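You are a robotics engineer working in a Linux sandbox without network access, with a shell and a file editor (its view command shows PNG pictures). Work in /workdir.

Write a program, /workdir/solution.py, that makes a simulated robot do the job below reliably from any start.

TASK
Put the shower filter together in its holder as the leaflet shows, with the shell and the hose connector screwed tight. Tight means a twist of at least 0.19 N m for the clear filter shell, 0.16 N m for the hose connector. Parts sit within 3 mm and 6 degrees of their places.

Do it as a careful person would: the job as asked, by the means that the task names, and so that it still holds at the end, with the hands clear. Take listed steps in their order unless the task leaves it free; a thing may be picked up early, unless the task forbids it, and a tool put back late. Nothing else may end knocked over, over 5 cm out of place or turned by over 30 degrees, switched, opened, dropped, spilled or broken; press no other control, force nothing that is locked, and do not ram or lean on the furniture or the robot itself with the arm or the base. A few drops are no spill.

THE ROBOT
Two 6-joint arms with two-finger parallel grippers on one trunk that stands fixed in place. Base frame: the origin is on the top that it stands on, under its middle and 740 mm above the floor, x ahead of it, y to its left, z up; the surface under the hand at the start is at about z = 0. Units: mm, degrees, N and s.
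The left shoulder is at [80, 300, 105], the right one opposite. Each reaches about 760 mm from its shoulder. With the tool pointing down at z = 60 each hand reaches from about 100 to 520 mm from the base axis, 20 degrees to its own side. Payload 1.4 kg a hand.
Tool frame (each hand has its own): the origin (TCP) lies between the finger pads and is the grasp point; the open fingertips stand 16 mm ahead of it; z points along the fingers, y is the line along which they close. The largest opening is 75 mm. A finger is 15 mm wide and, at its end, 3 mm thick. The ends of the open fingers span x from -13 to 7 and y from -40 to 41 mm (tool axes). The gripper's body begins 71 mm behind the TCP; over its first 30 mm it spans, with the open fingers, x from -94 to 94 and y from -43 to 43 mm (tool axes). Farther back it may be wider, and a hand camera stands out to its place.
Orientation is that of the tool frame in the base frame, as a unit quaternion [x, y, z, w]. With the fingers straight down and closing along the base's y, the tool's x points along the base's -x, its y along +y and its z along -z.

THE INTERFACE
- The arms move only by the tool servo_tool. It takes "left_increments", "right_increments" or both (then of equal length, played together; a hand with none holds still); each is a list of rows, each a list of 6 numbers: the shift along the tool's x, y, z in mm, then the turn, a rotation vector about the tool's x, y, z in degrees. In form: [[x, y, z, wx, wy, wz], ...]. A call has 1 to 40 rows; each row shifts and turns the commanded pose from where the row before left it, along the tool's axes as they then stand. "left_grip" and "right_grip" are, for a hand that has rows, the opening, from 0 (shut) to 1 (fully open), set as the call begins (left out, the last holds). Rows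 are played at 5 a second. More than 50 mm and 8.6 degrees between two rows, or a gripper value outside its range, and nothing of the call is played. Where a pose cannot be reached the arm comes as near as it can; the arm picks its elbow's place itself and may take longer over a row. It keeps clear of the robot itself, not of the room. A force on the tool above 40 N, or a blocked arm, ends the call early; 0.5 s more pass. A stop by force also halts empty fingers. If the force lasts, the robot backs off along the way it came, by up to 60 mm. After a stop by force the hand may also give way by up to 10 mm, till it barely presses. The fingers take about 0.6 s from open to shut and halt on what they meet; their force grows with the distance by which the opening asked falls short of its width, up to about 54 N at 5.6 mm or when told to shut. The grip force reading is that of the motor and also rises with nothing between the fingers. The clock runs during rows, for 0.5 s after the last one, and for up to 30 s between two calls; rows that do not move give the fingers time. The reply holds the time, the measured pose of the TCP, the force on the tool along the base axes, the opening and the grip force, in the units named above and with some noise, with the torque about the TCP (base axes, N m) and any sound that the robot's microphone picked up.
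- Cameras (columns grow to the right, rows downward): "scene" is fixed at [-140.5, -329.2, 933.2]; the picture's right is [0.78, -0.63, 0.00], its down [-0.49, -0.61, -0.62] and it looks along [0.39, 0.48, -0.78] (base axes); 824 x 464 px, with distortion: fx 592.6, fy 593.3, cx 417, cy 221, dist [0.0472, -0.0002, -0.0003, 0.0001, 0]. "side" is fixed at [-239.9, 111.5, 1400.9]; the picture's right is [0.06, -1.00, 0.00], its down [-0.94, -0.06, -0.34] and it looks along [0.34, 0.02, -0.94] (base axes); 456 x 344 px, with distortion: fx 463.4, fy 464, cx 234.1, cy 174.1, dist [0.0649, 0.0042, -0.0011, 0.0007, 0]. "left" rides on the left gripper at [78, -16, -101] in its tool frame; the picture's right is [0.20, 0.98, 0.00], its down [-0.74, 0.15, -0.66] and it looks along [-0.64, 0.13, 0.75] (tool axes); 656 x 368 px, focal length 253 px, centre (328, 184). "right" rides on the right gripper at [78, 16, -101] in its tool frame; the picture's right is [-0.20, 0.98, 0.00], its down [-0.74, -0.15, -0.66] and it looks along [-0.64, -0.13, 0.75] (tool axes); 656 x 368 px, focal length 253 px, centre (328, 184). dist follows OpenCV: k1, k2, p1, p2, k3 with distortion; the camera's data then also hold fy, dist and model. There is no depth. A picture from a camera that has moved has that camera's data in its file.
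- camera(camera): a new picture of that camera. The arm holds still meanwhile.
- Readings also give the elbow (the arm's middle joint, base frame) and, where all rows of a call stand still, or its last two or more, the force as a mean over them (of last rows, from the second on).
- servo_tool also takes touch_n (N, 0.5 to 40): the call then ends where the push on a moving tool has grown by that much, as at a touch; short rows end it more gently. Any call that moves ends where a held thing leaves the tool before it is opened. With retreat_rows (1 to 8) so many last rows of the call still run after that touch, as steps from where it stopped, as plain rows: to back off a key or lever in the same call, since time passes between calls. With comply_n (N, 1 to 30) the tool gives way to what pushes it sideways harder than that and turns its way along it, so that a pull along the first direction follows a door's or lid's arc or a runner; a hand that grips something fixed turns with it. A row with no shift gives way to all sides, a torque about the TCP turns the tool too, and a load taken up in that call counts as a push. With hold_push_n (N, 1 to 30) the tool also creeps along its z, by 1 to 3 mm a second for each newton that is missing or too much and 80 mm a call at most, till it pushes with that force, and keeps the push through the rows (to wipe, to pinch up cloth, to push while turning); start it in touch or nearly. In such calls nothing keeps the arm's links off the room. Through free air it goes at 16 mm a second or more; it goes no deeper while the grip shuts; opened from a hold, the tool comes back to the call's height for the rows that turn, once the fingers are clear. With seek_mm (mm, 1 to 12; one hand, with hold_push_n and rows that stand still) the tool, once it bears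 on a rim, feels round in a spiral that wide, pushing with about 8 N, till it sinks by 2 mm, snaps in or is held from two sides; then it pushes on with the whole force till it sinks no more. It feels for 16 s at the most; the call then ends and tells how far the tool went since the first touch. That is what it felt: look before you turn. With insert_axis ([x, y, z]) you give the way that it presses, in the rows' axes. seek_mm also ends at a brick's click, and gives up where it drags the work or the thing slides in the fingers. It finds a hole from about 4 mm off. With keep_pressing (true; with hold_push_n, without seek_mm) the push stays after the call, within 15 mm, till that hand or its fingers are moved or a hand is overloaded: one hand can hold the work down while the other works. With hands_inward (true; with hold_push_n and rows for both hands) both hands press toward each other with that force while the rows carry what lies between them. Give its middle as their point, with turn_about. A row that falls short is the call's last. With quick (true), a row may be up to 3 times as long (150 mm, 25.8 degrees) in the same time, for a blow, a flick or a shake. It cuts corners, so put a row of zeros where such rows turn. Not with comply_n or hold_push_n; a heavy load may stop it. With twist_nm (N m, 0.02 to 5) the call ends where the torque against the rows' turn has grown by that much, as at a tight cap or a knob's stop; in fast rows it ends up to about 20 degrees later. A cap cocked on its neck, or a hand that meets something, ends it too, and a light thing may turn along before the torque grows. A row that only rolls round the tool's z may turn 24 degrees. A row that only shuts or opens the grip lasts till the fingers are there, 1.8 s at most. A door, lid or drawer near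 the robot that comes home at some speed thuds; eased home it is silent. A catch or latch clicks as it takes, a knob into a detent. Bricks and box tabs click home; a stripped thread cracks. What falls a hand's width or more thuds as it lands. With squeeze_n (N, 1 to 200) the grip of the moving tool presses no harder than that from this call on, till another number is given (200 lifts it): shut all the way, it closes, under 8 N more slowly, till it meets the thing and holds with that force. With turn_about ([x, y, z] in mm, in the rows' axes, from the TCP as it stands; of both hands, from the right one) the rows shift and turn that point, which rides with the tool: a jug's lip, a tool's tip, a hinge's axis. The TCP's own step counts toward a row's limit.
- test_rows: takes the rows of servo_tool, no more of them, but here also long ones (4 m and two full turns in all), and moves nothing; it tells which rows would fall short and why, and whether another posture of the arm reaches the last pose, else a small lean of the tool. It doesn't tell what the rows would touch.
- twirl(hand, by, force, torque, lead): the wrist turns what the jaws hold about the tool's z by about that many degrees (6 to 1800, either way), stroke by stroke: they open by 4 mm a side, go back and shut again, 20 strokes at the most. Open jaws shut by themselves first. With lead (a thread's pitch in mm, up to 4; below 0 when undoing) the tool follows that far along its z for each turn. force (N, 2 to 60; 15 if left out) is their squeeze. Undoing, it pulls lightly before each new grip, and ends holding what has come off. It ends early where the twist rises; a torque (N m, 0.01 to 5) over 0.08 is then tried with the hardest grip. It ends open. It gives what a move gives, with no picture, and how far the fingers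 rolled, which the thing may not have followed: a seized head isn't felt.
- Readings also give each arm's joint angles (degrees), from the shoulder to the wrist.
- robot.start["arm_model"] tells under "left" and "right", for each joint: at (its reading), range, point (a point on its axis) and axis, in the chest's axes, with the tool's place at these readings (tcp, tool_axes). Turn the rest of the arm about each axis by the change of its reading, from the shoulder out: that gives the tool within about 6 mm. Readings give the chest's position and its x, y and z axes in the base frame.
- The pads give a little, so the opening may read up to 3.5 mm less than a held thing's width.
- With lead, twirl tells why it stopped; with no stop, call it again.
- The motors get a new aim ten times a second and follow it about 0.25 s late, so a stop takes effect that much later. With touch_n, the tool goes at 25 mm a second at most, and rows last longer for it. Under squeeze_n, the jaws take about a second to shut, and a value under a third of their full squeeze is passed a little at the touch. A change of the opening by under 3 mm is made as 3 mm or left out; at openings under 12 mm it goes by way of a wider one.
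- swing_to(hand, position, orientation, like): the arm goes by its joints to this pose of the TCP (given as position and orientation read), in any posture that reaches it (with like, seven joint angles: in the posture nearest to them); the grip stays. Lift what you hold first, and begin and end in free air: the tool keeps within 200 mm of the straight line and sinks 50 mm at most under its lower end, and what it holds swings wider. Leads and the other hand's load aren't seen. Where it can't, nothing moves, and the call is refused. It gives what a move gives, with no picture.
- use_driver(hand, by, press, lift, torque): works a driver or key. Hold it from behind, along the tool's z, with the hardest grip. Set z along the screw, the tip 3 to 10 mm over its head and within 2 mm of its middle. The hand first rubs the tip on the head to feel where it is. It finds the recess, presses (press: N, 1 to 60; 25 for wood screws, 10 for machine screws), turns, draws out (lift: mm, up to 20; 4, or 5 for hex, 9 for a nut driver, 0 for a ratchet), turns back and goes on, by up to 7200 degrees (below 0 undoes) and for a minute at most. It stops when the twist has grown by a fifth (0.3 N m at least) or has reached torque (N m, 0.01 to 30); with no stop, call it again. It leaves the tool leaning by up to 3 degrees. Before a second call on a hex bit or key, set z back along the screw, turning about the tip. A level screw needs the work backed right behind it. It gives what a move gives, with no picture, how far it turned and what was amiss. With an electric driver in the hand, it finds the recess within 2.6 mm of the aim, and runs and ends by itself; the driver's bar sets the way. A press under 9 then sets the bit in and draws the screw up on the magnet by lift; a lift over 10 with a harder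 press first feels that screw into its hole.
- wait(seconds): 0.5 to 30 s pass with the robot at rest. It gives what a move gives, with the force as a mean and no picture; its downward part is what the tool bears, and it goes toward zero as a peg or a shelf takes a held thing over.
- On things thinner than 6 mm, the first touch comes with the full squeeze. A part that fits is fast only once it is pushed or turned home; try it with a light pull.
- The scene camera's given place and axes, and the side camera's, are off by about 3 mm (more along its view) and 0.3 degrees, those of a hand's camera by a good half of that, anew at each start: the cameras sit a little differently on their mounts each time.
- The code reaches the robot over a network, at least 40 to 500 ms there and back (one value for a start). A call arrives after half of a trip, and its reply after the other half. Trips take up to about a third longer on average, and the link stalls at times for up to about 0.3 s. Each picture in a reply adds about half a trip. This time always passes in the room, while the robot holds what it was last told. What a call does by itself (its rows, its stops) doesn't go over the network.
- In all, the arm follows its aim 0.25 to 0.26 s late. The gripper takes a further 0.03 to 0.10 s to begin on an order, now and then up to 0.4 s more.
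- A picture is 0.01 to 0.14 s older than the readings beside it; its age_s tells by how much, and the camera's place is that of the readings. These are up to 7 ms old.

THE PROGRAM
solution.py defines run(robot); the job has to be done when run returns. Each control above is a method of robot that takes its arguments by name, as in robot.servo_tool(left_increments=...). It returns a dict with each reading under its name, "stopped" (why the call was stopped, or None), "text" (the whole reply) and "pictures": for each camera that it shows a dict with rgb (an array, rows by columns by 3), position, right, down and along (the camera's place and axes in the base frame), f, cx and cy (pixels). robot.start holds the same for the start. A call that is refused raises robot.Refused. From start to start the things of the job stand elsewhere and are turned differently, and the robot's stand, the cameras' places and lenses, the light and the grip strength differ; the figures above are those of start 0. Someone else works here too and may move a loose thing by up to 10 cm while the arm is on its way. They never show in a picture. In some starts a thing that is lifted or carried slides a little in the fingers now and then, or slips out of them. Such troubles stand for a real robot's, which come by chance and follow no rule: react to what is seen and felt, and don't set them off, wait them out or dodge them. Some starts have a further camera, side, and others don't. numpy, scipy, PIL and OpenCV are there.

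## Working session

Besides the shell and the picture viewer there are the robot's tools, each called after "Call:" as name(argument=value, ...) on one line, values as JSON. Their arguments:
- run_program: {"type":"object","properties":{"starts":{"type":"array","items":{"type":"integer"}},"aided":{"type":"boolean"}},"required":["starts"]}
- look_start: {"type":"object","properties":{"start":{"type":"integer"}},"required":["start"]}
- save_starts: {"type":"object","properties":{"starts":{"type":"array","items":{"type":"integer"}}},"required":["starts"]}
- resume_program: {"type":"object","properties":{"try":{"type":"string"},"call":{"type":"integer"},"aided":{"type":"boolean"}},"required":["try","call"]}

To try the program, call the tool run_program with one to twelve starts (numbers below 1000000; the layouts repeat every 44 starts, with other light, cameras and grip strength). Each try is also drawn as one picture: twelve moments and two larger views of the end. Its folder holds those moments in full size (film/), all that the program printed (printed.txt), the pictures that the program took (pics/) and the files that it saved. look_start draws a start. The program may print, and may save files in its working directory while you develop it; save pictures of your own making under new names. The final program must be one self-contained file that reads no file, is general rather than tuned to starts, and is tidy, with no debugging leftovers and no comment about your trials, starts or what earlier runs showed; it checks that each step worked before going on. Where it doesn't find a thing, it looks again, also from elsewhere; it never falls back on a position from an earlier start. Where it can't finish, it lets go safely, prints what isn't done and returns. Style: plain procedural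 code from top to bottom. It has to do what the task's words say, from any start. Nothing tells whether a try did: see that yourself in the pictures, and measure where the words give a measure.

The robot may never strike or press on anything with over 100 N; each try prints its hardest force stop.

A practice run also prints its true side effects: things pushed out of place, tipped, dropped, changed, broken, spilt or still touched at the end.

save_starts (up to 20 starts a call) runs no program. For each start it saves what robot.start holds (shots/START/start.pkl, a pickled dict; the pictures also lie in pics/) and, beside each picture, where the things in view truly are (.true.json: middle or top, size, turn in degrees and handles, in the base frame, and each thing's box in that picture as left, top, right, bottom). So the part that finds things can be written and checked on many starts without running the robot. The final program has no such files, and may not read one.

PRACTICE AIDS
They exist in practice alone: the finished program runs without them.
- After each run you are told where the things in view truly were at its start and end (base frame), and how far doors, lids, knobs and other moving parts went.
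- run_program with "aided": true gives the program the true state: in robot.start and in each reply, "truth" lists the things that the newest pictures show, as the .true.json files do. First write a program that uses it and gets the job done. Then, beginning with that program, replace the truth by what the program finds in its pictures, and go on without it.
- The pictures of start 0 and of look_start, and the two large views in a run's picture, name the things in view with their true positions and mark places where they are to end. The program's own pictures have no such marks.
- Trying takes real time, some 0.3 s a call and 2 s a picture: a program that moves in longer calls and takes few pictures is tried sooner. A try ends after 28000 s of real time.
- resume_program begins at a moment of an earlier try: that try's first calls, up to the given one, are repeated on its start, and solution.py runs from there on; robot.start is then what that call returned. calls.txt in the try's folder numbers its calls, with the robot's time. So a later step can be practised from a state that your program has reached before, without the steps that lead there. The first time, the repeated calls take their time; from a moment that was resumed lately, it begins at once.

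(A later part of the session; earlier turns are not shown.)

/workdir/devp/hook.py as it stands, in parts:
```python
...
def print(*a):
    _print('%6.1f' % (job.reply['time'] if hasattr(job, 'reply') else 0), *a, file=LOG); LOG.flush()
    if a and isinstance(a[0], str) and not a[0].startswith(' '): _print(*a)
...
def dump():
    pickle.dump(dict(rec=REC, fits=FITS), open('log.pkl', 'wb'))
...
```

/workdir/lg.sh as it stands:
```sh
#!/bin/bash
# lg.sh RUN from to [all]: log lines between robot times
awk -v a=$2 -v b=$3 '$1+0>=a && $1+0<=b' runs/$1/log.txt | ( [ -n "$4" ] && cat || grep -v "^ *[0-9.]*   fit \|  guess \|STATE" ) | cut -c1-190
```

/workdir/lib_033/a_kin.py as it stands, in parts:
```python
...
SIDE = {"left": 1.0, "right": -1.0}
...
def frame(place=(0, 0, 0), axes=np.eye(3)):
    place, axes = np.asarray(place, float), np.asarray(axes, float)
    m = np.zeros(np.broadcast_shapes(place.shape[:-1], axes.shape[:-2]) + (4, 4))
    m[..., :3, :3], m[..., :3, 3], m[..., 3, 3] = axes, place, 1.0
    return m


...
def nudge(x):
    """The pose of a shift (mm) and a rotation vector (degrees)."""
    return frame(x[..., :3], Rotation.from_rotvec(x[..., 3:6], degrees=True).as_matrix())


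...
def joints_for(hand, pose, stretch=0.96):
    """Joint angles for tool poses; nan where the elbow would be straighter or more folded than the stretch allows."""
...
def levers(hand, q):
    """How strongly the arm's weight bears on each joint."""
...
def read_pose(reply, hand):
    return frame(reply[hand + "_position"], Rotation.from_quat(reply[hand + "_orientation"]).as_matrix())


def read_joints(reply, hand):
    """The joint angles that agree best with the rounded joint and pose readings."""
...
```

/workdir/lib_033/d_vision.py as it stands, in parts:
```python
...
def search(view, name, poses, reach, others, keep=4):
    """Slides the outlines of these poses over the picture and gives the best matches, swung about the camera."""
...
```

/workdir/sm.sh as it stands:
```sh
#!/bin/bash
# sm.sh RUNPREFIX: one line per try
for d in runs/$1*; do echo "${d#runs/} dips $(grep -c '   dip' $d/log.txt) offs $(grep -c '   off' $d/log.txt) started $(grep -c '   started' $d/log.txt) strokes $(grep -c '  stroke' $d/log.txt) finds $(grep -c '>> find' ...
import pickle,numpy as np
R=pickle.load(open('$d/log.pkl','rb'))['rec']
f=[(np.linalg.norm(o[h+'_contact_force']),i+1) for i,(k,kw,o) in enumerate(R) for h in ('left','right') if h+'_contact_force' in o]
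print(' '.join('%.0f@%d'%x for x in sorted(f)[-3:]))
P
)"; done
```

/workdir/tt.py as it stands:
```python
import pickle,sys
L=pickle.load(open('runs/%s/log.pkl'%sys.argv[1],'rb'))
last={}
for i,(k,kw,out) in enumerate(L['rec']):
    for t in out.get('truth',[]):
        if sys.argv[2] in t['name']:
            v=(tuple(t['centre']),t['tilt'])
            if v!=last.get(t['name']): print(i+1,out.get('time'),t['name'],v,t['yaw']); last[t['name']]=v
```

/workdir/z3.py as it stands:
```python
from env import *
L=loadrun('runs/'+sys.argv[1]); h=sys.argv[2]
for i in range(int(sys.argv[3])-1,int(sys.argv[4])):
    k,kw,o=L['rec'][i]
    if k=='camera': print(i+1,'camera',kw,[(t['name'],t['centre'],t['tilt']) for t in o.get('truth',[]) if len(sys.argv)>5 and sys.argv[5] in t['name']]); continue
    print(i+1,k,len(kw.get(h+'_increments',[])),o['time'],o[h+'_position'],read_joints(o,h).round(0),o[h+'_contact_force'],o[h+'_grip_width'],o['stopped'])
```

Call:
run_program(starts=[8,1606,2012,2113,2214,2315,2416,2517], aided=true)

```text
start 8: the program ran to its end; ended at 1120 s after 460 calls; force stops 0; side effects: none; picture: runs/034_start8/film.png
truly, at the start (base frame, mm): filter strainer middle [295.0, -396.0, 14.0], turned -29.0 degrees; carbon core middle [374.0, 81.0, 38.0], turned 138.0 degrees; pleated sleeve middle [204.0, -239.0, 38.0], turned -4.0 degrees; clear filter shell middle [389.0, 248.0, 29.0], turned 23.0 degrees; hose connector middle [408.0, -192.0, 18.0], turned 169.0 degrees; leaflet middle [606.0, 23.0, 133.0], turned -100.0 degrees
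truly, at the end (base frame, mm): filter strainer middle [302.0, -10.0, 64.0], turned 43.0 degrees; carbon core middle [302.0, -10.0, 93.0], turned 117.0 degrees; pleated sleeve middle [302.0, -10.0, 93.0], turned 57.0 degrees; clear filter shell middle [302.0, -10.0, 101.0], turned 41.0 degrees; hose connector middle [302.0, -10.0, 158.0], turned -136.0 degrees
The filter is together and screwed tight.

start 1606: the program ran to its end; ended at 1241 s after 504 calls; force stops 0; side effects: none; picture: runs/034_start1606/film.png
truly, at the start (base frame, mm): filter strainer middle [203.0, -232.0, 14.0], turned -28.0 degrees; carbon core middle [333.0, 180.0, 38.0], turned 69.0 degrees; pleated sleeve middle [342.0, -332.0, 38.0], turned -29.0 degrees; clear filter shell middle [189.0, 159.0, 29.0], turned 81.0 degrees; hose connector middle [371.0, -181.0, 18.0], turned 78.0 degrees; leaflet middle [619.0, -119.0, 133.0], turned -95.0 degrees
truly, at the end (base frame, mm): filter strainer middle [303.0, -60.0, 64.0], turned 14.0 degrees; carbon core middle [303.0, -60.0, 93.0], turned 29.0 degrees; pleated sleeve middle [303.0, -59.0, 93.0], turned -31.0 degrees; clear filter shell middle [302.0, -60.0, 101.0], turned -18.0 degrees; hose connector middle [302.0, -60.0, 158.0], turned 116.0 degrees
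Trouble: stopped in row 7 (right hand): the held thing left the tool; the commanded pose is now the measured one
The filter is together and screwed tight.

start 2012: the program ran to its end; ended at 1211 s after 464 calls; force stops 0; side effects: none; picture: runs/034_start2012/film.png
truly, at the start (base frame, mm): filter strainer middle [226.0, 148.0, 14.0], turned -165.0 degrees; carbon core middle [267.0, -106.0, 38.0], turned 97.0 degrees; pleated sleeve middle [397.0, 41.0, 38.0], turned -71.0 degrees; clear filter shell middle [398.0, -133.0, 29.0], turned 176.0 degrees; hose connector middle [190.0, -144.0, 18.0], turned -37.0 degrees; leaflet middle [635.0, 58.0, 133.0], turned -89.0 degrees
truly, at the end (base frame, mm): filter strainer middle [302.0, 40.0, 64.0], turned 144.0 degrees; carbon core middle [302.0, 40.0, 93.0], turned 117.0 degrees; pleated sleeve middle [302.0, 40.0, 93.0], turned -33.0 degrees; clear filter shell middle [302.0, 40.0, 101.0], turned -128.0 degrees; hose connector middle [302.0, 40.0, 158.0], turned 12.0 degrees
The filter is together and screwed tight.

start 2113: the program ran to its end; ended at 1008 s after 408 calls; force stops 0; side effects: none; picture: runs/034_start2113/film.png
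truly, at the start (base frame, mm): filter strainer middle [224.0, -382.0, 14.0], turned 20.0 degrees; carbon core middle [209.0, 67.0, 38.0], turned -58.0 degrees; pleated sleeve middle [361.0, -359.0, 38.0], turned 137.0 degrees; clear filter shell middle [152.0, -99.0, 29.0], turned -158.0 degrees; hose connector middle [418.0, -282.0, 18.0], turned -124.0 degrees; leaflet middle [605.0, -121.0, 133.0], turned -100.0 degrees
truly, at the end (base frame, mm): filter strainer middle [303.0, -160.0, 64.0], turned 73.0 degrees; carbon core middle [303.0, -160.0, 93.0], turned -97.0 degrees; pleated sleeve middle [304.0, -160.0, 93.0], turned 179.0 degrees; clear filter shell middle [302.0, -160.0, 101.0], turned 11.0 degrees; hose connector middle [302.0, -160.0, 158.0], turned -66.0 degrees
The filter is together and screwed tight.

start 2214: the program ran to its end; ended at 1534 s after 701 calls; force stops 0; side effects: none; picture: runs/034_start2214/film.png
truly, at the start (base frame, mm): filter strainer middle [269.0, -97.0, 14.0], turned -179.0 degrees; carbon core middle [424.0, -43.0, 38.0], turned -64.0 degrees; pleated sleeve middle [264.0, 190.0, 38.0], turned -59.0 degrees; clear filter shell middle [387.0, 95.0, 29.0], turned -99.0 degrees; hose connector middle [288.0, 123.0, 18.0], turned 98.0 degrees; leaflet middle [564.0, -54.0, 133.0], turned -91.0 degrees
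truly, at the end (base frame, mm): filter strainer middle [302.0, 39.0, 64.0], turned -158.0 degrees; carbon core middle [301.0, 40.0, 93.0], turned -49.0 degrees; pleated sleeve middle [302.0, 39.0, 93.0], turned -79.0 degrees; clear filter shell middle [302.0, 40.0, 101.0], turned 139.0 degrees; hose connector middle [302.0, 40.0, 158.0], turned 170.0 degrees
Trouble: the shell has not come tight
The filter is together and screwed tight.

start 2315: the program ran to its end; ended at 1195 s after 527 calls; force stops 0; side effects: none; picture: runs/034_start2315/film.png
truly, at the start (base frame, mm): filter strainer middle [251.0, -180.0, 14.0], turned 50.0 degrees; carbon core middle [233.0, 183.0, 38.0], turned -113.0 degrees; pleated sleeve middle [250.0, -48.0, 38.0], turned 142.0 degrees; clear filter shell middle [432.0, 32.0, 29.0], turned -19.0 degrees; hose connector middle [396.0, -88.0, 18.0], turned -139.0 degrees; leaflet middle [627.0, 107.0, 133.0], turned -83.0 degrees
truly, at the end (base frame, mm): pleated sleeve middle [303.0, 41.0, 93.0], turned 158.0 degrees; clear filter shell middle [302.0, 40.0, 101.0], turned -43.0 degrees; hose connector middle [128.0, 353.0, 15.0], turned 174.0 degrees
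Trouble: the connector has moved
Trouble: stopped in row 5 (left hand): the held thing left the tool; the commanded pose is now the measured one
Trouble: the connector has moved
Trouble: the connector has moved
Trouble: the connector has moved
Not done: the connector is not in place

start 2416: the program ran to its end; ended at 917 s after 373 calls; force stops 0; side effects: none; picture: runs/034_start2416/film.png
truly, at the start (base frame, mm): filter strainer middle [274.0, -83.0, 14.0], turned 57.0 degrees; carbon core middle [320.0, 118.0, 38.0], turned -134.0 degrees; pleated sleeve middle [130.0, -101.0, 38.0], turned 178.0 degrees; clear filter shell middle [367.0, 215.0, 29.0], turned -33.0 degrees; hose connector middle [318.0, -259.0, 18.0], turned 57.0 degrees; leaflet middle [576.0, 128.0, 133.0], turned -97.0 degrees
truly, at the end (base frame, mm): filter strainer middle [252.0, 40.0, 64.0], turned 68.0 degrees; carbon core middle [253.0, 40.0, 93.0], turned -160.0 degrees; pleated sleeve middle [252.0, 41.0, 93.0], turned -160.0 degrees; clear filter shell middle [252.0, 40.0, 101.0], turned -138.0 degrees; hose connector middle [252.0, 40.0, 158.0], turned 104.0 degrees
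The filter is together and screwed tight.

start 2517: the program ran to its end; ended at 1150 s after 414 calls; force stops 0; side effects: none; picture: runs/034_start2517/film.png
truly, at the start (base frame, mm): filter strainer middle [155.0, 211.0, 14.0], turned -99.0 degrees; carbon core middle [250.0, -80.0, 38.0], turned 106.0 degrees; pleated sleeve middle [346.0, 26.0, 38.0], turned -12.0 degrees; clear filter shell middle [367.0, 141.0, 29.0], turned 60.0 degrees; hose connector middle [410.0, -29.0, 18.0], turned 64.0 degrees; leaflet middle [560.0, 89.0, 133.0], turned -93.0 degrees
truly, at the end (base frame, mm): filter strainer middle [252.0, 41.0, 64.0], turned -152.0 degrees; carbon core middle [252.0, 41.0, 93.0], turned 117.0 degrees; pleated sleeve middle [252.0, 40.0, 93.0], turned 27.0 degrees; clear filter shell middle [252.0, 40.0, 101.0], turned 39.0 degrees; hose connector middle [252.0, 40.0, 158.0], turned 94.0 degrees
The filter is together and screwed tight.
```

```bash
cd /workdir && ./sm.sh 034 && python3 tt.py 034_start2315 connector && ./lg.sh 034_start2315 830 1200 | cut -c1-200
```

```text
034_start1606 dips 11 offs 22 started 2 strokes 24 finds 1 takes 8 sounds 0 settle 4.3 4.7  Fmax 7@356 8@363 9@358
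034_start2012 dips 12 offs 18 started 2 strokes 22 finds 0 takes 7 sounds 0 settle 4.5 5.4  Fmax 8@311 9@318 9@111
034_start2113 dips 10 offs 22 started 2 strokes 21 finds 0 takes 6 sounds 0 settle 3.3 3.4  Fmax 8@245 8@251 8@342
034_start2214 dips 11 offs 24 started 2 strokes 31 finds 0 takes 6 sounds 0 settle 5.9 6.4  Fmax 10@475 10@537 10@477
034_start2315 dips 8 offs 17 started 1 strokes 15 finds 1 takes 10 sounds 1 settle 9.3 11.2  Fmax 9@272 9@251 10@239
034_start2416 dips 10 offs 20 started 2 strokes 18 finds 0 takes 6 sounds 0 settle 4.6 4.7  Fmax 7@212 8@107 10@151
034_start2517 dips 10 offs 18 started 2 strokes 18 finds 0 takes 6 sounds 0 settle 4.1 5.6  Fmax 7@288 8@289 8@129
034_start8 dips 10 offs 22 started 2 strokes 21 finds 0 takes 6 sounds 0 settle 5.1 8.7  Fmax 7@72 7@368 10@115
1 4.5 hose connector ((396.0, -88.0, 18.0), 0) -139.0
435 924.5 hose connector ((396.0, -156.0, 18.0), 0) -138.0
478 1030.6 hose connector ((394.0, -160.0, 19.0), 0) -139.0
479 1032.3 hose connector ((388.0, -152.0, 19.0), 2) -139.0
480 None hose connector ((388.0, -152.0, 19.0), 3) -139.0
481 1038.2 hose connector ((299.0, 45.0, 208.0), 1) -118.0
483 1041.3 hose connector ((305.0, 41.0, 174.0), 4) -118.0
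485 1045.5 hose connector ((307.0, 40.0, 175.0), 3) -117.0
486 1047.0 hose connector ((478.0, 135.0, 16.0), 89) -98.0
487 1049.3 hose connector ((110.0, 355.0, 15.0), 92) 173.0
488 1050.3 hose connector ((128.0, 353.0, 15.0), 90) 174.0
 835.8    settle 0.7
 839.0    tight 0.0 [-0.04, 0.12, 0.04] 50.9 -1.8000000000000114
 840.3    tight -2.0 [-0.06, 0.2, 0.06] 50.9 -4.199999999999989
 841.6    tight -4.0 [-0.14, 0.2, 0.1] 50.7 -6.0
 842.9    tight -6.0 [-0.15, 0.21, 0.07] 50.7 -7.800000000000011
 844.1    tight -8.0 [-0.07, 0.21, 0.06] 51.3 -9.699999999999989
 845.4    tight -10.0 [-0.33, 0.35, 0.06] 51.3 -12.0
 846.7    tight -12.0 [-0.24, 0.22, 0.07] 50.8 -14.100000000000023
 848.0    tight -14.0 [-0.23, 0.46, 0.04] 50.5 -15.899999999999977
 849.3    tight -16.0 [-0.23, 0.08, 0.09] 51.4 -17.899999999999977
 850.5    tight -18.0 [-0.05, 0.27, 0.05] 51.1 -19.80000000000001
 851.8    tight -20.0 [-0.19, 0.21, 0.08] 50.3 -21.80000000000001
 853.1    tight -22.0 [-0.07, 0.3, 0.06] 50.8 -23.5
 854.4    tight -24.0 [-0.24, -0.04, 0.07] 50.9 -25.80000000000001
 855.7    tight -26.0 [-0.03, 0.19, 0.07] 50.9 -27.600000000000023
 857.0    tight -28.0 [-0.21, -0.07, 0.08] 50.9 -29.69999999999999
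 858.2    tight -30.0 [0.03, 0.37, 0.04] 50.8 -31.899999999999977
 859.6    tight -32.0 [-0.25, -0.09, 0.09] 50.1 -33.89999999999998
 860.8    tight -34.0 [0.07, 0.3, 0.04] 50.8 -35.80000000000001
 862.1    tight -36.0 [-0.15, -0.12, 0.09] 50.8 -37.60000000000002
 863.4    tight -38.0 [-0.01, 0.25, 0.08] 50.6 -39.89999999999998
 863.4   stroke 40 False 57.5 50.6 [-0.01, 0.25, 0.08] 52.211190256744075 [2.24 0.13 0.64]
 867.5    settle 1.4
 869.4   REPLY 410 stopped in row 29 (right hand): the torque grew by the amount asked; the commanded pose is now the measured one ["right joints allow a turn about the tool's z of: [70.0, -
 877.1   stroke 131 True 58.1 24.3 [-0.23, -0.04, -0.26] 51.87840415360708 [ 2.82 -1.41 -1.34]
 884.3    settle 0.5
 887.5    tight 0.0 [0.1, -0.04, 0.27] 50.3 -0.8000000000000114
 888.9    tight -2.0 [-0.02, 0.02, 0.3] 51.1 -3.0
 890.1    tight -4.0 [0.04, 0.03, 0.3] 51.1 -4.399999999999977
 891.4    tight -6.0 [0.13, 0.02, 0.31] 51.2 -6.5
 892.7    tight -8.0 [0.14, -0.08, 0.33] 51.2 -8.100000000000023
 894.0    tight -10.0 [-0.59, 0.59, 0.36] 50.4 -10.300000000000011
 895.3    tight -12.0 [-0.75, 0.73, 0.38] 50.4 -11.899999999999977
 896.5    tight -14.0 [-0.7, 0.72, 0.36] 50.6 -14.0
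 897.8    tight -16.0 [-0.64, 0.68, 0.37] 51.3 -16.0
 899.1    tight -18.0 [-0.73, 1.12, 0.55] 51.0 -17.100000000000023
 899.1   stroke 17 True 57.8 51.0 [-0.73, 1.12, 0.55] 50.78805263628408 [2.05 0.63 0.14]
 908.0    screwed shell True 0.41 -1.9
 908.0   >> inspect ['connector', 'right'] call 429
 914.6   detect connector pic 431 ['right'] 0.73 (array([397., -91.,  18.]), array([0., 0., 1.])) [([396.0, -88.0, 18.0], 0)]
 914.6  plan connector right 25 True 25 upright
 914.6   >> take ['connector'] call 431
 922.6    settle 2.2
 922.6    see_part connector 0.43 0.36
 924.5    settle 0.4
 927.0    see_part connector -0.99 0.04
 927.0   detect connector pic 437 ['right'] 0.67 (array([ 412., -163.,   14.]), array([ 0.9, -0.2, -0.3])) [([396.0, -156.0, 18.0], 0)]
 930.6 Trouble: the connector has moved
 930.6   >> recover [] call 438
 942.1   >> review_stack [] call 441
 942.1   >> inspect ['connector', 'right'] call 441
 954.4   detect connector pic 444 ['right'] 0.72 (array([ 397., -161.,   18.]), array([0., 0., 1.])) [([396.0, -156.0, 18.0], 0)]
 954.4  plan connector left 30 True 49 upright
 954.4   >> take ['connector'] call 444
 970.8    settle 11.2
 987.5    see_part connector 0.43 0.44
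 991.2    settle 9.3
1010.5    see_part connector 0.33 0.39
1012.5    settle 6.1
1032.3   >> seat ['left'] call 480
1038.2    off [ 1.03 -1.6  32.9 ] tilt [ 1.1 -0.5]
1045.5   REPLY 486 stopped in row 5 (left hand): the held thing left the tool; the commanded pose is now the measured one ["left joints allow a turn about the tool's z of: [140.0, -110.0]", 
1047.0 Trouble: stopped in row 5 (left hand): the held thing left the tool; the commanded pose is now the measured one
1047.0   >> recover [] call 486
1055.2   >> review_stack [] call 490
1055.2   >> find ['connector'] call 490
1061.8   detect connector pic 493 ['scene', 'side'] 0.64 (array([130., 360.,  15.]), array([-0.2, -1. ,  0. ])) [([128.0, 353.0, 15.0], 90)]
1061.8   >> inspect ['connector', 'left'] call 493
1074.8   detect connector pic 496 ['right'] 0.84 (array([143., 356.,  18.]), array([0., 0., 1.])) [([128.0, 353.0, 15.0], 90)]
1074.8  plan connector left -110 False 212 lying
1074.8   >> take ['connector'] call 496
1093.5    settle 1.6
1093.5    see_part connector 0.83 0.19
1093.5 Trouble: the connector has moved
1093.5   >> recover [] call 501
1100.3   >> review_stack [] call 503
1100.3   >> inspect ['connector', 'left'] call 503
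1117.5   detect connector pic 507 ['right'] 0.79 (array([142., 361.,  15.]), array([-0.2,  1. ,  0. ])) [([128.0, 353.0, 15.0], 90)]
1117.5  plan connector left -130 False 256 lying
1117.5   >> take ['connector'] call 507
1136.4    settle 0.6
1136.4    see_part connector 0.77 0.3
1136.4 Trouble: the connector has moved
1136.4   >> recover [] call 512
1146.8   >> review_stack [] call 515
1146.8   >> inspect ['connector', 'left'] call 515
1163.8   detect connector pic 519 ['right'] 0.77 (array([142., 361.,  15.]), array([-0.2,  1. ,  0. ])) [([128.0, 353.0, 15.0], 90)]
1163.8  plan connector left -110 False 266 lying
1163.8   >> take ['connector'] call 519
1182.3    settle 0.8
1182.3    see_part connector 0.84 0.21
1182.3 Trouble: the connector has moved
1182.3   >> recover [] call 524
1188.8   >> review_stack [] call 526
1195.0 Not done: the connector is not in place
1195.0   errors {'left': array([ 1.8,  0.6,  0.2, -0.2, -1.6,  3.4]), 'right': array([-1.8,  0.1,  0.4,  0.3,  2.2, -2.9])} [307.72  38.92   0.  ] [3.27 3.96 0.  ]
```

```bash
cd /workdir && grep -n "stroke\|screwed\|Trouble\|>> screw\| tight" runs/034_start2214/log.txt | cut -c1-200 | head -100
```

```text
471: 583.5   >> screw ['shell'] call 257
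475: 626.4   stroke 149 False 58.1 21.9 [-0.39, 0.12, 0.08] 59.0 [ 3.08 -1.92 -1.17]
478: 639.0   stroke 38 True 57.4 23.2 [-0.24, 0.31, -0.07] 57.754801188251285 [ 1.04 -1.36 -1.71]
480: 648.8    tight 0.0 [0.1, 0.37, 0.05] 57.6 -1.8999999999999773
481: 650.1    tight -2.0 [0.1, 0.35, 0.09] 57.8 -4.100000000000023
482: 651.4    tight -4.0 [0.05, 0.49, 0.1] 57.7 -5.5
483: 652.7    tight -6.0 [0.07, 0.44, 0.06] 58.0 -7.5
484: 654.0    tight -8.0 [0.03, 0.49, 0.07] 57.9 -9.600000000000023
485: 655.3    tight -10.0 [0.02, 0.43, 0.07] 57.6 -11.199999999999989
486: 656.6    tight -12.0 [0.0, 0.54, 0.05] 57.5 -13.5
487: 657.9    tight -14.0 [0.0, 0.63, 0.05] 57.5 -15.5
488: 659.2    tight -16.0 [-0.06, 0.72, 0.04] 57.7 -17.600000000000023
489: 660.5    tight -18.0 [-0.05, 0.72, 0.06] 57.8 -19.5
490: 662.0    tight -20.0 [0.04, 0.71, 0.04] 57.6 -21.69999999999999
491: 663.3    tight -22.0 [0.03, 0.75, 0.05] 57.6 -23.69999999999999
492: 664.6    tight -24.0 [0.0, 0.72, 0.09] 57.8 -25.600000000000023
493: 665.9    tight -26.0 [0.05, 0.67, 0.05] 57.8 -27.5
494: 667.3    tight -28.0 [0.02, 0.64, 0.06] 58.2 -29.399999999999977
495: 668.7    tight -30.0 [0.06, 0.72, 0.07] 58.0 -31.5
496: 670.0    tight -32.0 [0.04, 0.59, 0.05] 57.4 -33.30000000000001
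497: 671.4    tight -34.0 [0.16, 0.64, 0.04] 58.0 -35.80000000000001
498: 672.7    tight -36.0 [0.11, 0.63, 0.06] 57.6 -37.5
499: 674.0    tight -38.0 [0.08, 0.61, 0.04] 57.7 -39.30000000000001
500: 674.0   stroke 39 False 57.4 57.7 [0.08, 0.61, 0.04] 57.437476512844796 [0.98 0.93 1.17]
502: 702.6   stroke 149 False 58.1 22.3 [-0.52, 0.2, 0.08] 57.109707443536266 [ 2.25 -1.41  0.12]
505: 725.8   stroke 9 True 57.7 21.7 [-0.26, 0.2, -0.08] 55.86556316731655 [1.11 0.22 0.29]
507: 750.0    tight 0.0 [-0.75, 0.98, 0.07] 57.9 -1.6000000000000227
508: 751.4    tight -2.0 [-0.34, 0.67, 0.07] 58.3 -3.3999999999999773
509: 752.7    tight -4.0 [-0.14, 0.67, 0.05] 57.6 -5.399999999999977
510: 754.0    tight -6.0 [-0.05, 0.62, 0.07] 57.6 -7.600000000000023
511: 755.3    tight -8.0 [-0.12, 0.47, 0.08] 57.9 -9.399999999999977
512: 756.6    tight -10.0 [-0.06, 0.34, 0.06] 58.2 -11.800000000000011
513: 757.9    tight -12.0 [0.02, 0.44, 0.08] 57.9 -13.199999999999989
514: 759.2    tight -14.0 [0.02, 0.36, 0.1] 58.0 -15.300000000000011
515: 760.5    tight -16.0 [0.01, 0.35, 0.08] 58.0 -17.399999999999977
516: 761.8    tight -18.0 [0.02, 0.55, 0.09] 57.6 -19.30000000000001
517: 763.1    tight -20.0 [-0.02, 0.46, 0.04] 58.2 -21.30000000000001
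518: 764.4    tight -22.0 [-0.12, 0.23, 0.11] 57.7 -23.399999999999977
519: 765.8    tight -24.0 [0.02, 0.65, 0.05] 57.9 -25.30000000000001
520: 767.0    tight -26.0 [-0.4, 0.81, 0.01] 57.7 -27.30000000000001
521: 768.4    tight -28.0 [-0.3, 0.6, 0.09] 57.6 -29.5
522: 769.8    tight -30.0 [-0.12, 0.65, 0.06] 58.2 -31.30000000000001
523: 771.1    tight -32.0 [-0.06, 0.47, 0.08] 58.2 -33.30000000000001
524: 772.5    tight -34.0 [-0.07, 0.45, 0.08] 57.7 -35.5
525: 773.8    tight -36.0 [0.06, 0.59, 0.08] 57.7 -37.30000000000001
526: 775.1    tight -38.0 [0.06, 0.54, 0.06] 57.3 -39.30000000000001
527: 775.1   stroke 39 False 57.6 57.3 [0.06, 0.54, 0.06] 55.78761329306146 [1.2  1.5  0.12]
530: 792.1   stroke 10 True 58.0 22.9 [-0.29, 0.21, -0.09] 55.459723133840704 [ 0.59  1.68 -2.  ]
532: 817.4    tight 0.0 [0.59, -0.47, 0.08] 57.8 -1.5
533: 818.7    tight -2.0 [0.65, -0.8, 0.1] 58.3 -3.6000000000000227
534: 820.0    tight -4.0 [-0.59, 0.72, 0.07] 58.2 -5.699999999999989
535: 821.3    tight -6.0 [-0.47, 0.6, 0.04] 57.5 -7.699999999999989
536: 822.6    tight -8.0 [-0.35, 0.72, 0.06] 57.9 -9.5
537: 824.0    tight -10.0 [-0.42, 0.45, 0.05] 57.3 -11.699999999999989
538: 825.3    tight -12.0 [-0.31, 0.6, 0.07] 58.1 -13.399999999999977
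539: 826.6    tight -14.0 [-0.36, 0.46, 0.06] 57.5 -15.899999999999977
540: 827.9    tight -16.0 [-0.33, 0.79, 0.07] 57.6 -17.600000000000023
541: 829.2    tight -18.0 [-0.32, 0.49, 0.05] 58.3 -19.899999999999977
542: 830.5    tight -20.0 [-0.23, 0.76, 0.08] 58.2 -21.5
543: 831.9    tight -22.0 [-0.42, 0.81, 0.01] 57.3 -23.80000000000001
544: 833.3    tight -24.0 [0.13, 0.56, 0.08] 57.5 -25.600000000000023
545: 834.6    tight -26.0 [-0.26, 0.39, 0.07] 57.6 -27.600000000000023
546: 835.9    tight -28.0 [-0.06, 0.52, 0.07] 57.5 -29.30000000000001
547: 837.2    tight -30.0 [-0.16, 0.24, 0.07] 57.5 -31.80000000000001
548: 838.5    tight -32.0 [0.05, 0.5, 0.09] 57.6 -33.60000000000002
549: 839.9    tight -34.0 [-0.18, 0.33, 0.08] 57.7 -35.5
550: 841.2    tight -36.0 [-0.03, 0.61, 0.08] 57.9 -37.39999999999998
551: 842.5    tight -38.0 [-0.07, 0.4, 0.11] 57.9 -39.60000000000002
552: 842.5   stroke 40 False 57.4 57.9 [-0.07, 0.4, 0.11] 55.37434248634346 [0.66 1.67 0.5 ]
555: 855.4   stroke 29 True 58.1 22.8 [-0.12, 0.19, -0.08] 55.04428864022007 [ 0.8  -0.2  -1.36]
557: 869.6    tight 0.0 [0.38, -0.15, 0.09] 58.0 -1.5
558: 870.9    tight -2.0 [0.34, -0.27, 0.1] 58.7 -3.3999999999999773
559: 872.2    tight -4.0 [0.35, -0.09, 0.07] 58.1 -5.800000000000011
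560: 873.5    tight -6.0 [0.19, -0.05, 0.09] 57.8 -7.800000000000011
561: 874.9    tight -8.0 [0.2, 0.07, 0.08] 58.2 -9.800000000000011
562: 876.2    tight -10.0 [0.01, -0.1, 0.06] 57.9 -11.699999999999989
563: 877.5    tight -12.0 [0.14, 0.13, 0.09] 57.6 -13.699999999999989
564: 878.8    tight -14.0 [0.01, 0.29, 0.07] 57.7 -15.600000000000023
565: 880.1    tight -16.0 [-0.13, 0.28, 0.08] 57.7 -17.899999999999977
566: 881.4    tight -18.0 [-0.11, 0.36, 0.07] 57.4 -19.399999999999977
567: 882.7    tight -20.0 [-0.18, 0.21, 0.11] 58.1 -21.899999999999977
568: 884.0    tight -22.0 [-0.02, 0.49, 0.08] 57.8 -23.69999999999999
569: 885.3    tight -24.0 [-0.29, 0.66, 0.06] 57.7 -26.100000000000023
570: 886.6    tight -26.0 [0.06, 0.2, 0.1] 57.2 -27.80000000000001
571: 888.0    tight -28.0 [0.09, 0.3, 0.06] 57.4 -29.69999999999999
572: 889.3    tight -30.0 [-0.04, 0.16, 0.08] 57.6 -31.899999999999977
573: 890.6    tight -32.0 [-0.17, 0.87, 0.05] 57.8 -33.69999999999999
574: 891.9    tight -34.0 [-0.16, 0.25, 0.08] 57.7 -35.80000000000001
575: 893.3    tight -36.0 [0.02, 0.49, 0.06] 57.7 -37.5
576: 894.6    tight -38.0 [-0.05, 0.19, 0.08] 57.8 -39.89999999999998
577: 894.6   stroke 40 False 57.4 57.8 [-0.05, 0.19, 0.08] 54.8043693735919 [ 1.93 -0.54  0.86]
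580: 906.6   stroke 15 True 58.1 22.8 [-0.24, 0.29, -0.13] 54.47154830813439 [ 1.46  0.36 -0.37]
582: 915.9    tight 0.0 [-0.07, -0.01, 0.08] 57.7 -1.6999999999999886
583: 917.2    tight -2.0 [0.06, 0.1, 0.08] 58.2 -3.6000000000000227
584: 918.6    tight -4.0 [0.01, 0.19, 0.07] 57.9 -5.399999999999977
585: 920.0    tight -6.0 [0.02, 0.26, 0.05] 58.3 -7.300000000000011
586: 921.4    tight -8.0 [-0.04, 0.37, 0.03] 57.2 -9.699999999999989
587: 922.7    tight -10.0 [-0.16, 0.35, 0.01] 57.7 -11.5
588: 924.0    tight -12.0 [-0.53, 0.44, 0.07] 58.3 -13.899999999999977
589: 925.3    tight -14.0 [-0.42, 0.63, 0.03] 58.4 -15.399999999999977
```

```bash
cd /workdir && python3 z3.py 034_start2315 left 444 487 conn | cut -c1-200; ./lg.sh 034_start2315 954 1047 all | grep "fit" | cut -c1-170
```

```text
444 camera {'camera': 'right'} [('hose connector', [396.0, -156.0, 18.0], 0)]
445 servo_tool 0 961.4 [218.4, 462.3, 321.6] [ 43. -23.  -8. -12.   2.  -4.] [0.2, -1.0, -1.7] 75.1 None
446 servo_tool 36 969.4 [354.3, -145.4, 72.6] [-57.  42. -28. -44.   3.   2.] [1.2, -2.2, 0.6] 47.9 None
447 servo_tool 4 970.8 [357.5, -143.1, 70.2] [-57.  42. -28. -45.   3.   2.] [0.6, -0.6, 0.6] 47.9 None
448 servo_tool 7 972.9 [360.2, -142.4, 66.0] [-57.  42. -27. -46.   5.   2.] [0.9, -0.9, 0.2] 47.9 None
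449 servo_tool 7 975.0 [362.5, -141.5, 67.0] [-57.  42. -26. -47.   7.   2.] [0.3, 0.2, 0.8] 47.9 None
450 servo_tool 7 977.1 [363.0, -140.2, 65.1] [-58.  41. -25. -48.   7.   2.] [0.7, -0.6, 0.4] 47.9 None
451 servo_tool 7 979.2 [360.1, -139.5, 65.6] [-58.  40. -24. -49.   7.   2.] [1.5, -0.6, 1.2] 47.9 None
452 servo_tool 7 981.2 [363.5, -140.5, 66.9] [-58.  40. -23. -50.   8.   2.] [1.4, -1.4, 0.1] 47.9 None
453 servo_tool 7 983.4 [363.1, -140.8, 66.1] [-58.  40. -22. -51.   8.   3.] [1.6, -1.4, 0.4] 47.9 None
454 servo_tool 7 985.5 [362.6, -140.5, 66.1] [-58.  39. -21. -51.   8.   3.] [0.2, -0.8, 0.5] 47.9 None
455 servo_tool 7 987.5 [362.3, -140.9, 66.0] [-58.  39. -21. -52.   8.   3.] [1.8, -1.3, -0.3] 47.9 None
456 camera {'camera': 'left'} [('hose connector', [396.0, -156.0, 18.0], 0)]
457 servo_tool 5 989.7 [373.3, -139.1, 80.0] [-55.  42. -29. -45.   2.   0.] [-2.3, 2.8, -0.6] 47.9 None
458 servo_tool 4 991.2 [366.8, -139.4, 69.3] [-56.  43. -29. -44.   3.  -0.] [-1.5, 3.3, -2.0] 47.9 None
459 servo_tool 7 993.3 [373.7, -139.8, 67.2] [-56.  43. -28. -47.   5.   0.] [-0.5, 0.5, 2.2] 47.9 None
460 servo_tool 7 995.4 [373.1, -138.9, 64.3] [-56.  43. -27. -47.   5.   0.] [1.1, -1.7, 0.5] 47.9 None
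461 servo_tool 7 997.5 [372.7, -139.5, 62.2] [-56.  43. -27. -48.   5.   0.] [0.8, -0.2, 0.1] 47.9 None
462 servo_tool 7 999.6 [373.6, -141.2, 63.2] [-56.  43. -27. -48.   5.   0.] [0.4, -0.2, 1.4] 47.9 None
463 servo_tool 7 1001.7 [370.8, -137.3, 56.8] [-56.  43. -25. -48.   5.   0.] [0.7, -0.9, 0.0] 47.9 None
464 servo_tool 7 1003.8 [373.9, -139.0, 63.1] [-56.  42. -25. -49.   6.   0.] [0.0, -1.2, -0.1] 47.9 None
465 servo_tool 7 1005.9 [371.9, -136.4, 61.8] [-56.  41. -24. -50.   6.   0.] [0.9, 0.3, 0.5] 47.9 None
466 servo_tool 7 1008.0 [374.7, -141.2, 64.0] [-56.  41. -24. -51.   6.   0.] [0.8, -1.5, 1.1] 47.9 None
467 servo_tool 9 1010.5 [383.2, -156.5, 39.7] [-56.  49. -33. -48.   3.  -0.] [-3.0, 2.2, -1.2] 47.9 None
468 camera {'camera': 'left'} [('hose connector', [396.0, -156.0, 18.0], 0)]
469 servo_tool 4 1012.5 [386.1, -152.2, 32.1] [-55.  50. -33. -47.   3.  -0.] [-1.6, 1.4, -1.1] 47.9 None
470 servo_tool 7 1014.5 [387.0, -155.4, 30.2] [-55.  50. -32. -49.   4.  -0.] [-1.3, 1.7, 0.5] 47.9 None
471 servo_tool 4 1016.0 [386.6, -157.2, 28.2] [-56.  50. -32. -50.   4.  -0.] [1.5, -1.9, 1.0] 47.9 None
472 servo_tool 7 1018.1 [386.6, -154.8, 25.4] [-56.  50. -31. -50.   4.  -0.] [0.7, -1.1, 1.1] 47.9 None
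473 servo_tool 7 1020.2 [386.1, -154.3, 25.4] [-56.  49. -30. -51.   4.  -0.] [1.0, 0.3, 4.9] 47.9 None
474 servo_tool 7 1022.3 [385.1, -153.5, 25.2] [-56.  49. -29. -51.   4.  -0.] [0.6, -0.6, 4.5] 47.9 None
475 servo_tool 7 1024.4 [384.3, -152.5, 25.2] [-56.  48. -28. -52.   4.  -0.] [0.3, 1.1, 5.5] 47.9 None
476 servo_tool 7 1026.5 [383.4, -151.3, 25.1] [-56.  48. -27. -53.   4.  -0.] [0.1, 0.6, 6.2] 47.9 None
477 servo_tool 7 1028.5 [383.2, -150.3, 25.1] [-56.  47. -26. -54.   4.  -0.] [-0.1, 0.8, 6.7] 47.9 None
478 servo_tool 7 1030.6 [382.9, -151.6, 25.0] [-56.  47. -25. -55.   4.   0.] [1.8, -2.7, 5.1] 26.5 None
479 servo_tool 5 1032.3 [378.0, -143.3, 27.1] [-56.  47. -26. -51.   4.  -0.] [0.0, 0.2, -2.0] 26.5 None
480 camera {'camera': 'left'} [('hose connector', [388.0, -152.0, 19.0], 3)]
481 servo_tool 22 1038.2 [288.8, 55.6, 210.1] [-51.  -3.   1. -29.  12.  14.] [1.2, -1.6, 1.6] 26.5 None
482 camera {'camera': 'left'} [('hose connector', [299.0, 45.0, 208.0], 1)]
483 servo_tool 9 1041.3 [290.8, 51.2, 177.0] [-52.  -5.  12. -39.  13.  14.] [2.0, -0.4, 1.5] 24.8 None
484 servo_tool 7 1043.3 [291.2, 50.8, 176.9] [-52.  -5.  12. -39.  13.  14.] [0.2, 0.3, -0.6] 24.8 None
485 servo_tool 7 1045.5 [293.4, 50.0, 177.8] [-52.  -5.  12. -39.  13.  14.] [-0.2, 0.6, -1.5] 24.8 None
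486 servo_tool 7 1047.0 [292.2, 51.1, 177.1] [-52.  -5.  12. -39.  13.  14.] [-0.5, -0.2, -1.3] 7.8 stopped in row 5 (left hand): the held thing left the tool; the commanded pose is now the measured o
487 servo_tool 8 1049.3 [294.3, 51.4, 179.7] [-51.  -5.  11. -39.  13.  14.] [-0.9, 1.0, -1.9] 0.0 None
 954.4   fit 262 pic 444 right fit_on_table connector sup 0.15 119 [ 1.4  2.4 -1.   5.5  0.  -0. ] at [ 386.  -156.5   18.5]
 954.4   fit 263 pic 444 right fit_on_table connector sup 0.43 152 [-1.8  0.2  1.3 -0.  -0.  -0. ] at [ 394.7 -161.     1.3]
 954.4   fit 264 pic 444 right fit_on_table connector sup 0.13 131 [-0.1 -1.   0.8 -0.  -0.  -0. ] at [ 398.7 -148.3   19.3]
 954.4   fit 265 pic 444 right fit_on_table connector sup 0.13 123 [ 0.4  0.5 -1.8  0.4 -0.1 -0. ] at [ 393.2 -172.1   19.6]
 954.4   fit 266 pic 444 right fit_on_table connector sup 0.15 131 [ 0.1 -1.   1.5  2.6 -0.1  0. ] at [ 405.  -169.    18.4]
 954.4   fit 267 pic 444 right fit_on_table connector sup 0.13 124 [-0.6  1.5 -0.6  5.   0.   0. ] at [ 395.7 -172.2   19.6]
 954.4   fit 268 pic 444 right fit_on_table connector sup 0.14 77 [ 0.1  1.9  1.6  2.8 -0.   0. ] at [ 404.3 -163.2   14.6]
 954.4   fit 269 pic 444 right fit_on_table connector sup 0.09 126 [-0.2  1.1 -0.6 -4.3 -0.   0. ] at [ 384.3 -160.4   14.9]
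 954.4   fit 270 pic 444 right fit_on_table connector sup 0.11 90 [ 0.2 -5.   1.3 -5.6 -0.  -0. ] at [ 390.6 -151.5   15.2]
 954.4   fit 271 pic 444 right fit_on_table connector sup 0.08 97 [ 0.3 -0.5  2.9  0.1  0.  -0. ] at [ 401.7 -168.3   15.1]
 954.4   fit 272 pic 444 right fit_on_table connector sup 0.27 93 [-3.5  2.3 -0.1  0.  -0.   0. ] at [ 394.9 -161.1   35.3]
 987.5   fit 273 pic 456 left fit_on_table connector sup 0.44 145 [-2.6 -0.1  1.4 -0.1  0.1 -0. ] at [ 401.3 -155.7    2.7]
 987.5   fit 274 pic 456 left fit_on_table connector sup 0.31 145 [ 0.9  8.2  1.2 -0.2  0.   0. ] at [ 401.5 -156.4    2.5]
1010.5   fit 275 pic 468 left fit_on_table connector sup 0.39 138 [ 2.8  0.  -1.5  0.   0.1 -0. ] at [ 401.3 -154.8    1.2]
1010.5   fit 276 pic 468 left fit_on_table connector sup 0.39 138 [-0.7  0.6 -1.5  0.1  0.1  0. ] at [ 401.3 -154.8    1.2]
1032.3   fit 277 pic 480 left see_load connector sup 0.33 82 [-0.4 -3.   0.8  0.3  1.  -0. ] at [ 391.8 -150.7    3.5]
1032.3   fit 278 pic 480 left see_load connector sup 0.24 83 [-3.6  0.4  1.4 -0.   2.2 -0. ] at [ 392.3 -146.1    4.3]
1038.2   fit 279 pic 482 left sight_holder holder sup 0.00 0 [0. 0. 0. 0. 0. 0.] at [307.8  38.9   0. ]
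1038.2   fit 280 pic 482 left see_load connector sup 0.38 80 [-0.4 -0.2  0.1 -0.  -0.5  0. ] at [303.6  45.5 191. ]
1038.2   fit 281 pic 482 left see_load connector sup 0.39 79 [-0.4 -0.2  0.1 -0.  -0.5 -0. ] at [303.6  45.5 191. ]
1038.2   fit 282 pic 482 left see_seated shell sup 0.37 198 [0.7 1.6 0.3 0.2 0.  0. ] at [308.4  40.5  50.3]
```

```bash
cd /workdir && cat > z5.py <<'E'
from env import *
import re
rows=[]
for d in sorted(glob.glob('runs/0[23][0-9]_*')):
    if not re.search('02[789]|03[034]',d): continue
    try: L=pickle.load(open(d+'/log.pkl','rb'))
    except Exception: continue
    if 'start' not in L: continue
    aim={h:read_pose(L['start'],h) for h in SIDE}; q={h:joints_for(h,aim[h]) for h in SIDE}; aq=dict(q)
    for i,(k,kw,o) in enumerate(L['rec']):
        if k=='camera': continue
        if k=='swing_to':
            h=kw['hand']; aim[h]=frame(kw['position'],Rotation.from_quat(kw['orientation']).as_matrix()); q[h]=read_joints(o,h); aq[h]=joints_for(h,aim[h],1.0); continue
        h='left' if 'left_increments' in kw else 'right'
        inc=np.array(kw[h+'_increments']); P=[aim[h]]
        for r in nudge(inc): P.append(P[-1]@r)
        aim[h]=P[-1]; qn=read_joints(o,h)
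        if o['stopped']: aim[h]=read_pose(o,h); q[h]=qn; aq[h]=qn; continue
        A=joints_for(h,np.array(P),1.0)
        rows.append(dict(run=d,call=i+1,h=h,q0=q[h],q=qn,aim=A[-1],A=A,f=np.linalg.norm(o[h+'_contact_force']),w=o[h+'_grip_width']))
        q[h]=qn
pickle.dump(rows,open('z5.pkl','wb')); print(len(rows))
E
OMP_NUM_THREADS=1 python3 z5.py && cat > z6.py <<'E'
from env import *
R=pickle.load(open('z5.pkl','rb'))
for r in R:
    if '034_start2315' in r['run'] and 446<=r['call']<=477: print(r['call'],r['q'].round(1),(r['aim']-r['q']).round(2),(r['q']-r['q0']).round(2))
R=[r for r in R if r['f']<3.5 and np.isfinite(r['A']).all() and len(r['A'])>4]
Q=np.array([r['q'] for r in R]); lead=np.array([r['aim']-r['q'] for r in R]); last=np.array([r['A'][-4]-r['A'][-5] for r in R]); mv=np.array([r['q']-r['q0'] for r in R])
lev=np.array([levers(r['h'],r['q']) for r in R])
for j in range(6):
    for s in (1,-1):
        m=(s*last[:,j]>0.3)&(s*mv[:,j]>1)&(np.abs(lead[:,j])<5)
        X=np.c_[np.ones(m.sum()),lev[m,j]]
        c=np.linalg.lstsq(X,lead[m,j],rcond=None)[0]
        print(j,s,m.sum(),c.round(2),'sd',lead[m,j].std().round(2),(lead[m,j]-X@c).std().round(2),'lev',np.percentile(lev[m,j],[2,50,98]).round(2))
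E
python3 z6.py
```

```text
17577
446 [-57.4  42.  -28.4 -44.4   3.2   1.7] [ 0.88  0.15 -2.06  0.11  0.77 -0.68] [-100.47   64.9   -20.08  -32.78    0.97    5.93]
447 [-57.   42.1 -28.  -44.7   3.3   1.6] [ 1.09  2.21 -3.27  1.13  1.36 -1.35] [ 0.38  0.08  0.37 -0.34  0.13 -0.09]
448 [-57.3  42.1 -26.8 -46.2   5.3   1.8] [ 0.54  1.63 -2.44  0.18  1.6  -0.12] [-0.32 -0.03  1.2  -1.47  2.    0.21]
449 [-57.5  41.6 -25.9 -47.2   6.6   1.9] [ 0.37  1.45 -2.14  0.25  1.55  0.02] [-0.15 -0.5   0.9  -1.01  1.31  0.08]
450 [-57.5  41.2 -24.7 -48.2   7.2   2. ] [ 0.29  1.26 -2.44  0.5   1.52 -0.02] [-0.06 -0.4   1.2  -1.    0.61  0.11]
451 [-57.7  40.5 -23.6 -48.7   7.1   2.4] [ 0.38  1.21 -2.35  0.04  0.47 -0.3 ] [-0.15 -0.71  1.11 -0.49 -0.1   0.4 ]
452 [-57.7  40.2 -23.1 -49.9   8.    2.5] [ 0.24  0.83 -1.75 -0.02  1.54 -0.  ] [-0.01 -0.25  0.51 -1.2   0.88  0.09]
453 [-57.7  39.8 -22.1 -50.9   7.9   2.7] [ 0.23  0.7  -2.21  0.35  0.48 -0.11] [-0.01 -0.38  0.97 -1.   -0.09  0.2 ]
454 [-57.7  39.5 -21.5 -51.4   7.9   2.7] [ 0.25  0.39 -1.87  0.06  0.4   0.13] [-0.03 -0.34  0.64 -0.49 -0.02 -0.03]
455 [-57.8  39.4 -21.2 -51.6   7.9   2.7] [ 0.27 -0.07 -1.48 -0.44  0.39  0.05] [-0.05 -0.11  0.24 -0.25 -0.01  0.04]
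457 [-55.2  41.6 -28.7 -45.4   2.5   0.4] [ 0.75  2.81 -4.52  2.06 -0.02 -1.66] [ 2.57  2.21 -7.47  6.23 -5.4  -2.29]
458 [-56.1  42.9 -29.1 -44.3   3.3  -0. ] [ 0.25  2.86 -4.57  1.75  1.62 -1.69] [-0.88  1.28 -0.41  1.11  0.81 -0.42]
459 [-56.1  42.8 -28.  -46.6   5.4   0.2] [ 0.42  2.44 -2.69  0.37  1.58 -0.44] [-0.03 -0.09  1.14 -2.27  2.09  0.21]
460 [-56.1  42.7 -27.3 -46.9   5.3   0.2] [ 0.37  1.07 -2.22  0.05  0.73 -0.21] [ 0.02 -0.07  0.67 -0.36 -0.1  -0.02]
461 [-56.2  42.7 -26.8 -47.5   5.3   0.2] [ 0.47  1.88 -2.06 -0.03  0.61 -0.24] [-0.08  0.    0.51 -0.6   0.02  0.01]
462 [-56.2  42.6 -26.6 -48.2   5.3   0.2] [ 0.4   1.53 -1.76  0.11  0.65 -0.24] [-0.01 -0.12  0.2  -0.68 -0.02  0.01]
463 [-56.2  42.5 -25.4 -48.2   5.3   0.2] [ 0.41  1.19 -2.75  0.89  0.62 -0.2 ] [-0.02 -0.08  1.19 -0.02  0.01 -0.02]
464 [-56.3  41.7 -24.9 -49.4   6.    0.2] [ 0.42  1.09 -2.06  0.07  1.4  -0.25] [-0.03 -0.8   0.5  -1.19  0.68  0.02]
465 [-56.2  41.2 -23.8 -49.7   5.8   0.2] [ 0.37  1.22 -2.67 -0.18  0.76 -0.21] [ 0.03 -0.54  1.11 -0.28 -0.18 -0.02]
466 [-56.3  41.2 -23.7 -51.1   5.9   0.3] [ 0.45  0.7  -1.61  0.05  0.49 -0.32] [-0.06 -0.02  0.05 -1.43  0.08  0.09]
467 [-55.7  49.  -32.7 -47.8   3.2  -0.2] [ 1.31  3.15 -5.37  2.62 -0.36 -1.77] [ 0.61  7.79 -8.96  3.3  -2.7  -0.52]
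469 [-55.2  49.9 -33.  -47.4   3.3  -0.4] [ 1.21  3.02 -4.66  2.33  0.47 -1.8 ] [ 0.46  0.94 -0.29  0.46  0.1  -0.15]
470 [-55.4  50.  -32.5 -48.7   3.7  -0.2] [ 0.8   2.33 -2.09 -0.22  1.51 -0.5 ] [-0.22  0.11  0.49 -1.33  0.39  0.17]
471 [-55.5  49.9 -31.7 -49.8   3.6  -0.2] [ 0.69  1.11 -2.39  0.38  0.68 -0.34] [-0.1  -0.1   0.79 -1.12 -0.1   0.02]
472 [-55.6  49.7 -30.9 -50.2   4.3  -0.2] [ 0.66  2.13 -2.44  0.35  1.34 -0.34] [-0.07 -0.16  0.84 -0.39  0.71  0.01]
473 [-55.6  49.4 -30.1 -50.7   4.2  -0.1] [ 0.57  2.04 -2.35  0.19  0.62 -0.4 ] [ 0.02 -0.38  0.75 -0.5  -0.09  0.07]
474 [-55.6  48.8 -29.  -51.4   4.1  -0.1] [ 0.59  2.16 -2.71  0.16  0.61 -0.36] [-0.01 -0.57  1.11 -0.72 -0.08  0.03]
475 [-55.6  48.2 -27.8 -52.2   4.1  -0. ] [ 0.59  2.29 -2.8  -0.14  0.55 -0.39] [-0.   -0.62  1.19 -0.78 -0.02  0.06]
476 [-55.6  47.6 -26.8 -52.8   4.2  -0. ] [ 0.61  2.38 -2.64 -0.86  0.46 -0.33] [-0.03 -0.55  1.03 -0.61  0.07  0.01]
477 [-55.6  47.  -25.5 -53.8   4.1  -0. ] [ 0.51  2.63 -2.88 -1.38  1.79 -0.33] [ 0.07 -0.64  1.28 -0.99 -0.08  0.01]
0 1 1199 [0.42 0.  ] sd 0.49 0.49 lev [0. 0. 0.]
0 -1 1211 [-0.23  0.  ] sd 0.53 0.53 lev [0. 0. 0.]
1 1 1997 [0.09 0.85] sd 0.43 0.37 lev [0.28 0.95 1.37]
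1 -1 1724 [-0.07 -1.2 ] sd 0.52 0.35 lev [0.23 0.64 1.23]
2 1 2392 [0.62 0.15] sd 0.4 0.4 lev [0.59 0.83 0.84]
2 -1 1537 [-0.7  -0.58] sd 0.59 0.58 lev [0.59 0.82 0.84]
3 1 1779 [0.76 0.13] sd 0.47 0.47 lev [-0.58  0.19  0.97]
3 -1 2608 [-0.7  -0.58] sd 0.48 0.44 lev [-0.53  0.34  1.02]
4 1 1648 [0.77 0.71] sd 0.45 0.43 lev [-0.19  0.04  0.49]
4 -1 1249 [-0.75  0.97] sd 0.56 0.52 lev [-0.49 -0.1   0.33]
5 1 1614 [ 0.73 -0.08] sd 0.43 0.43 lev [-0.71 -0.01  0.08]
5 -1 1659 [-0.95 -0.29] sd 0.55 0.54 lev [-0.26  0.    0.71]
```

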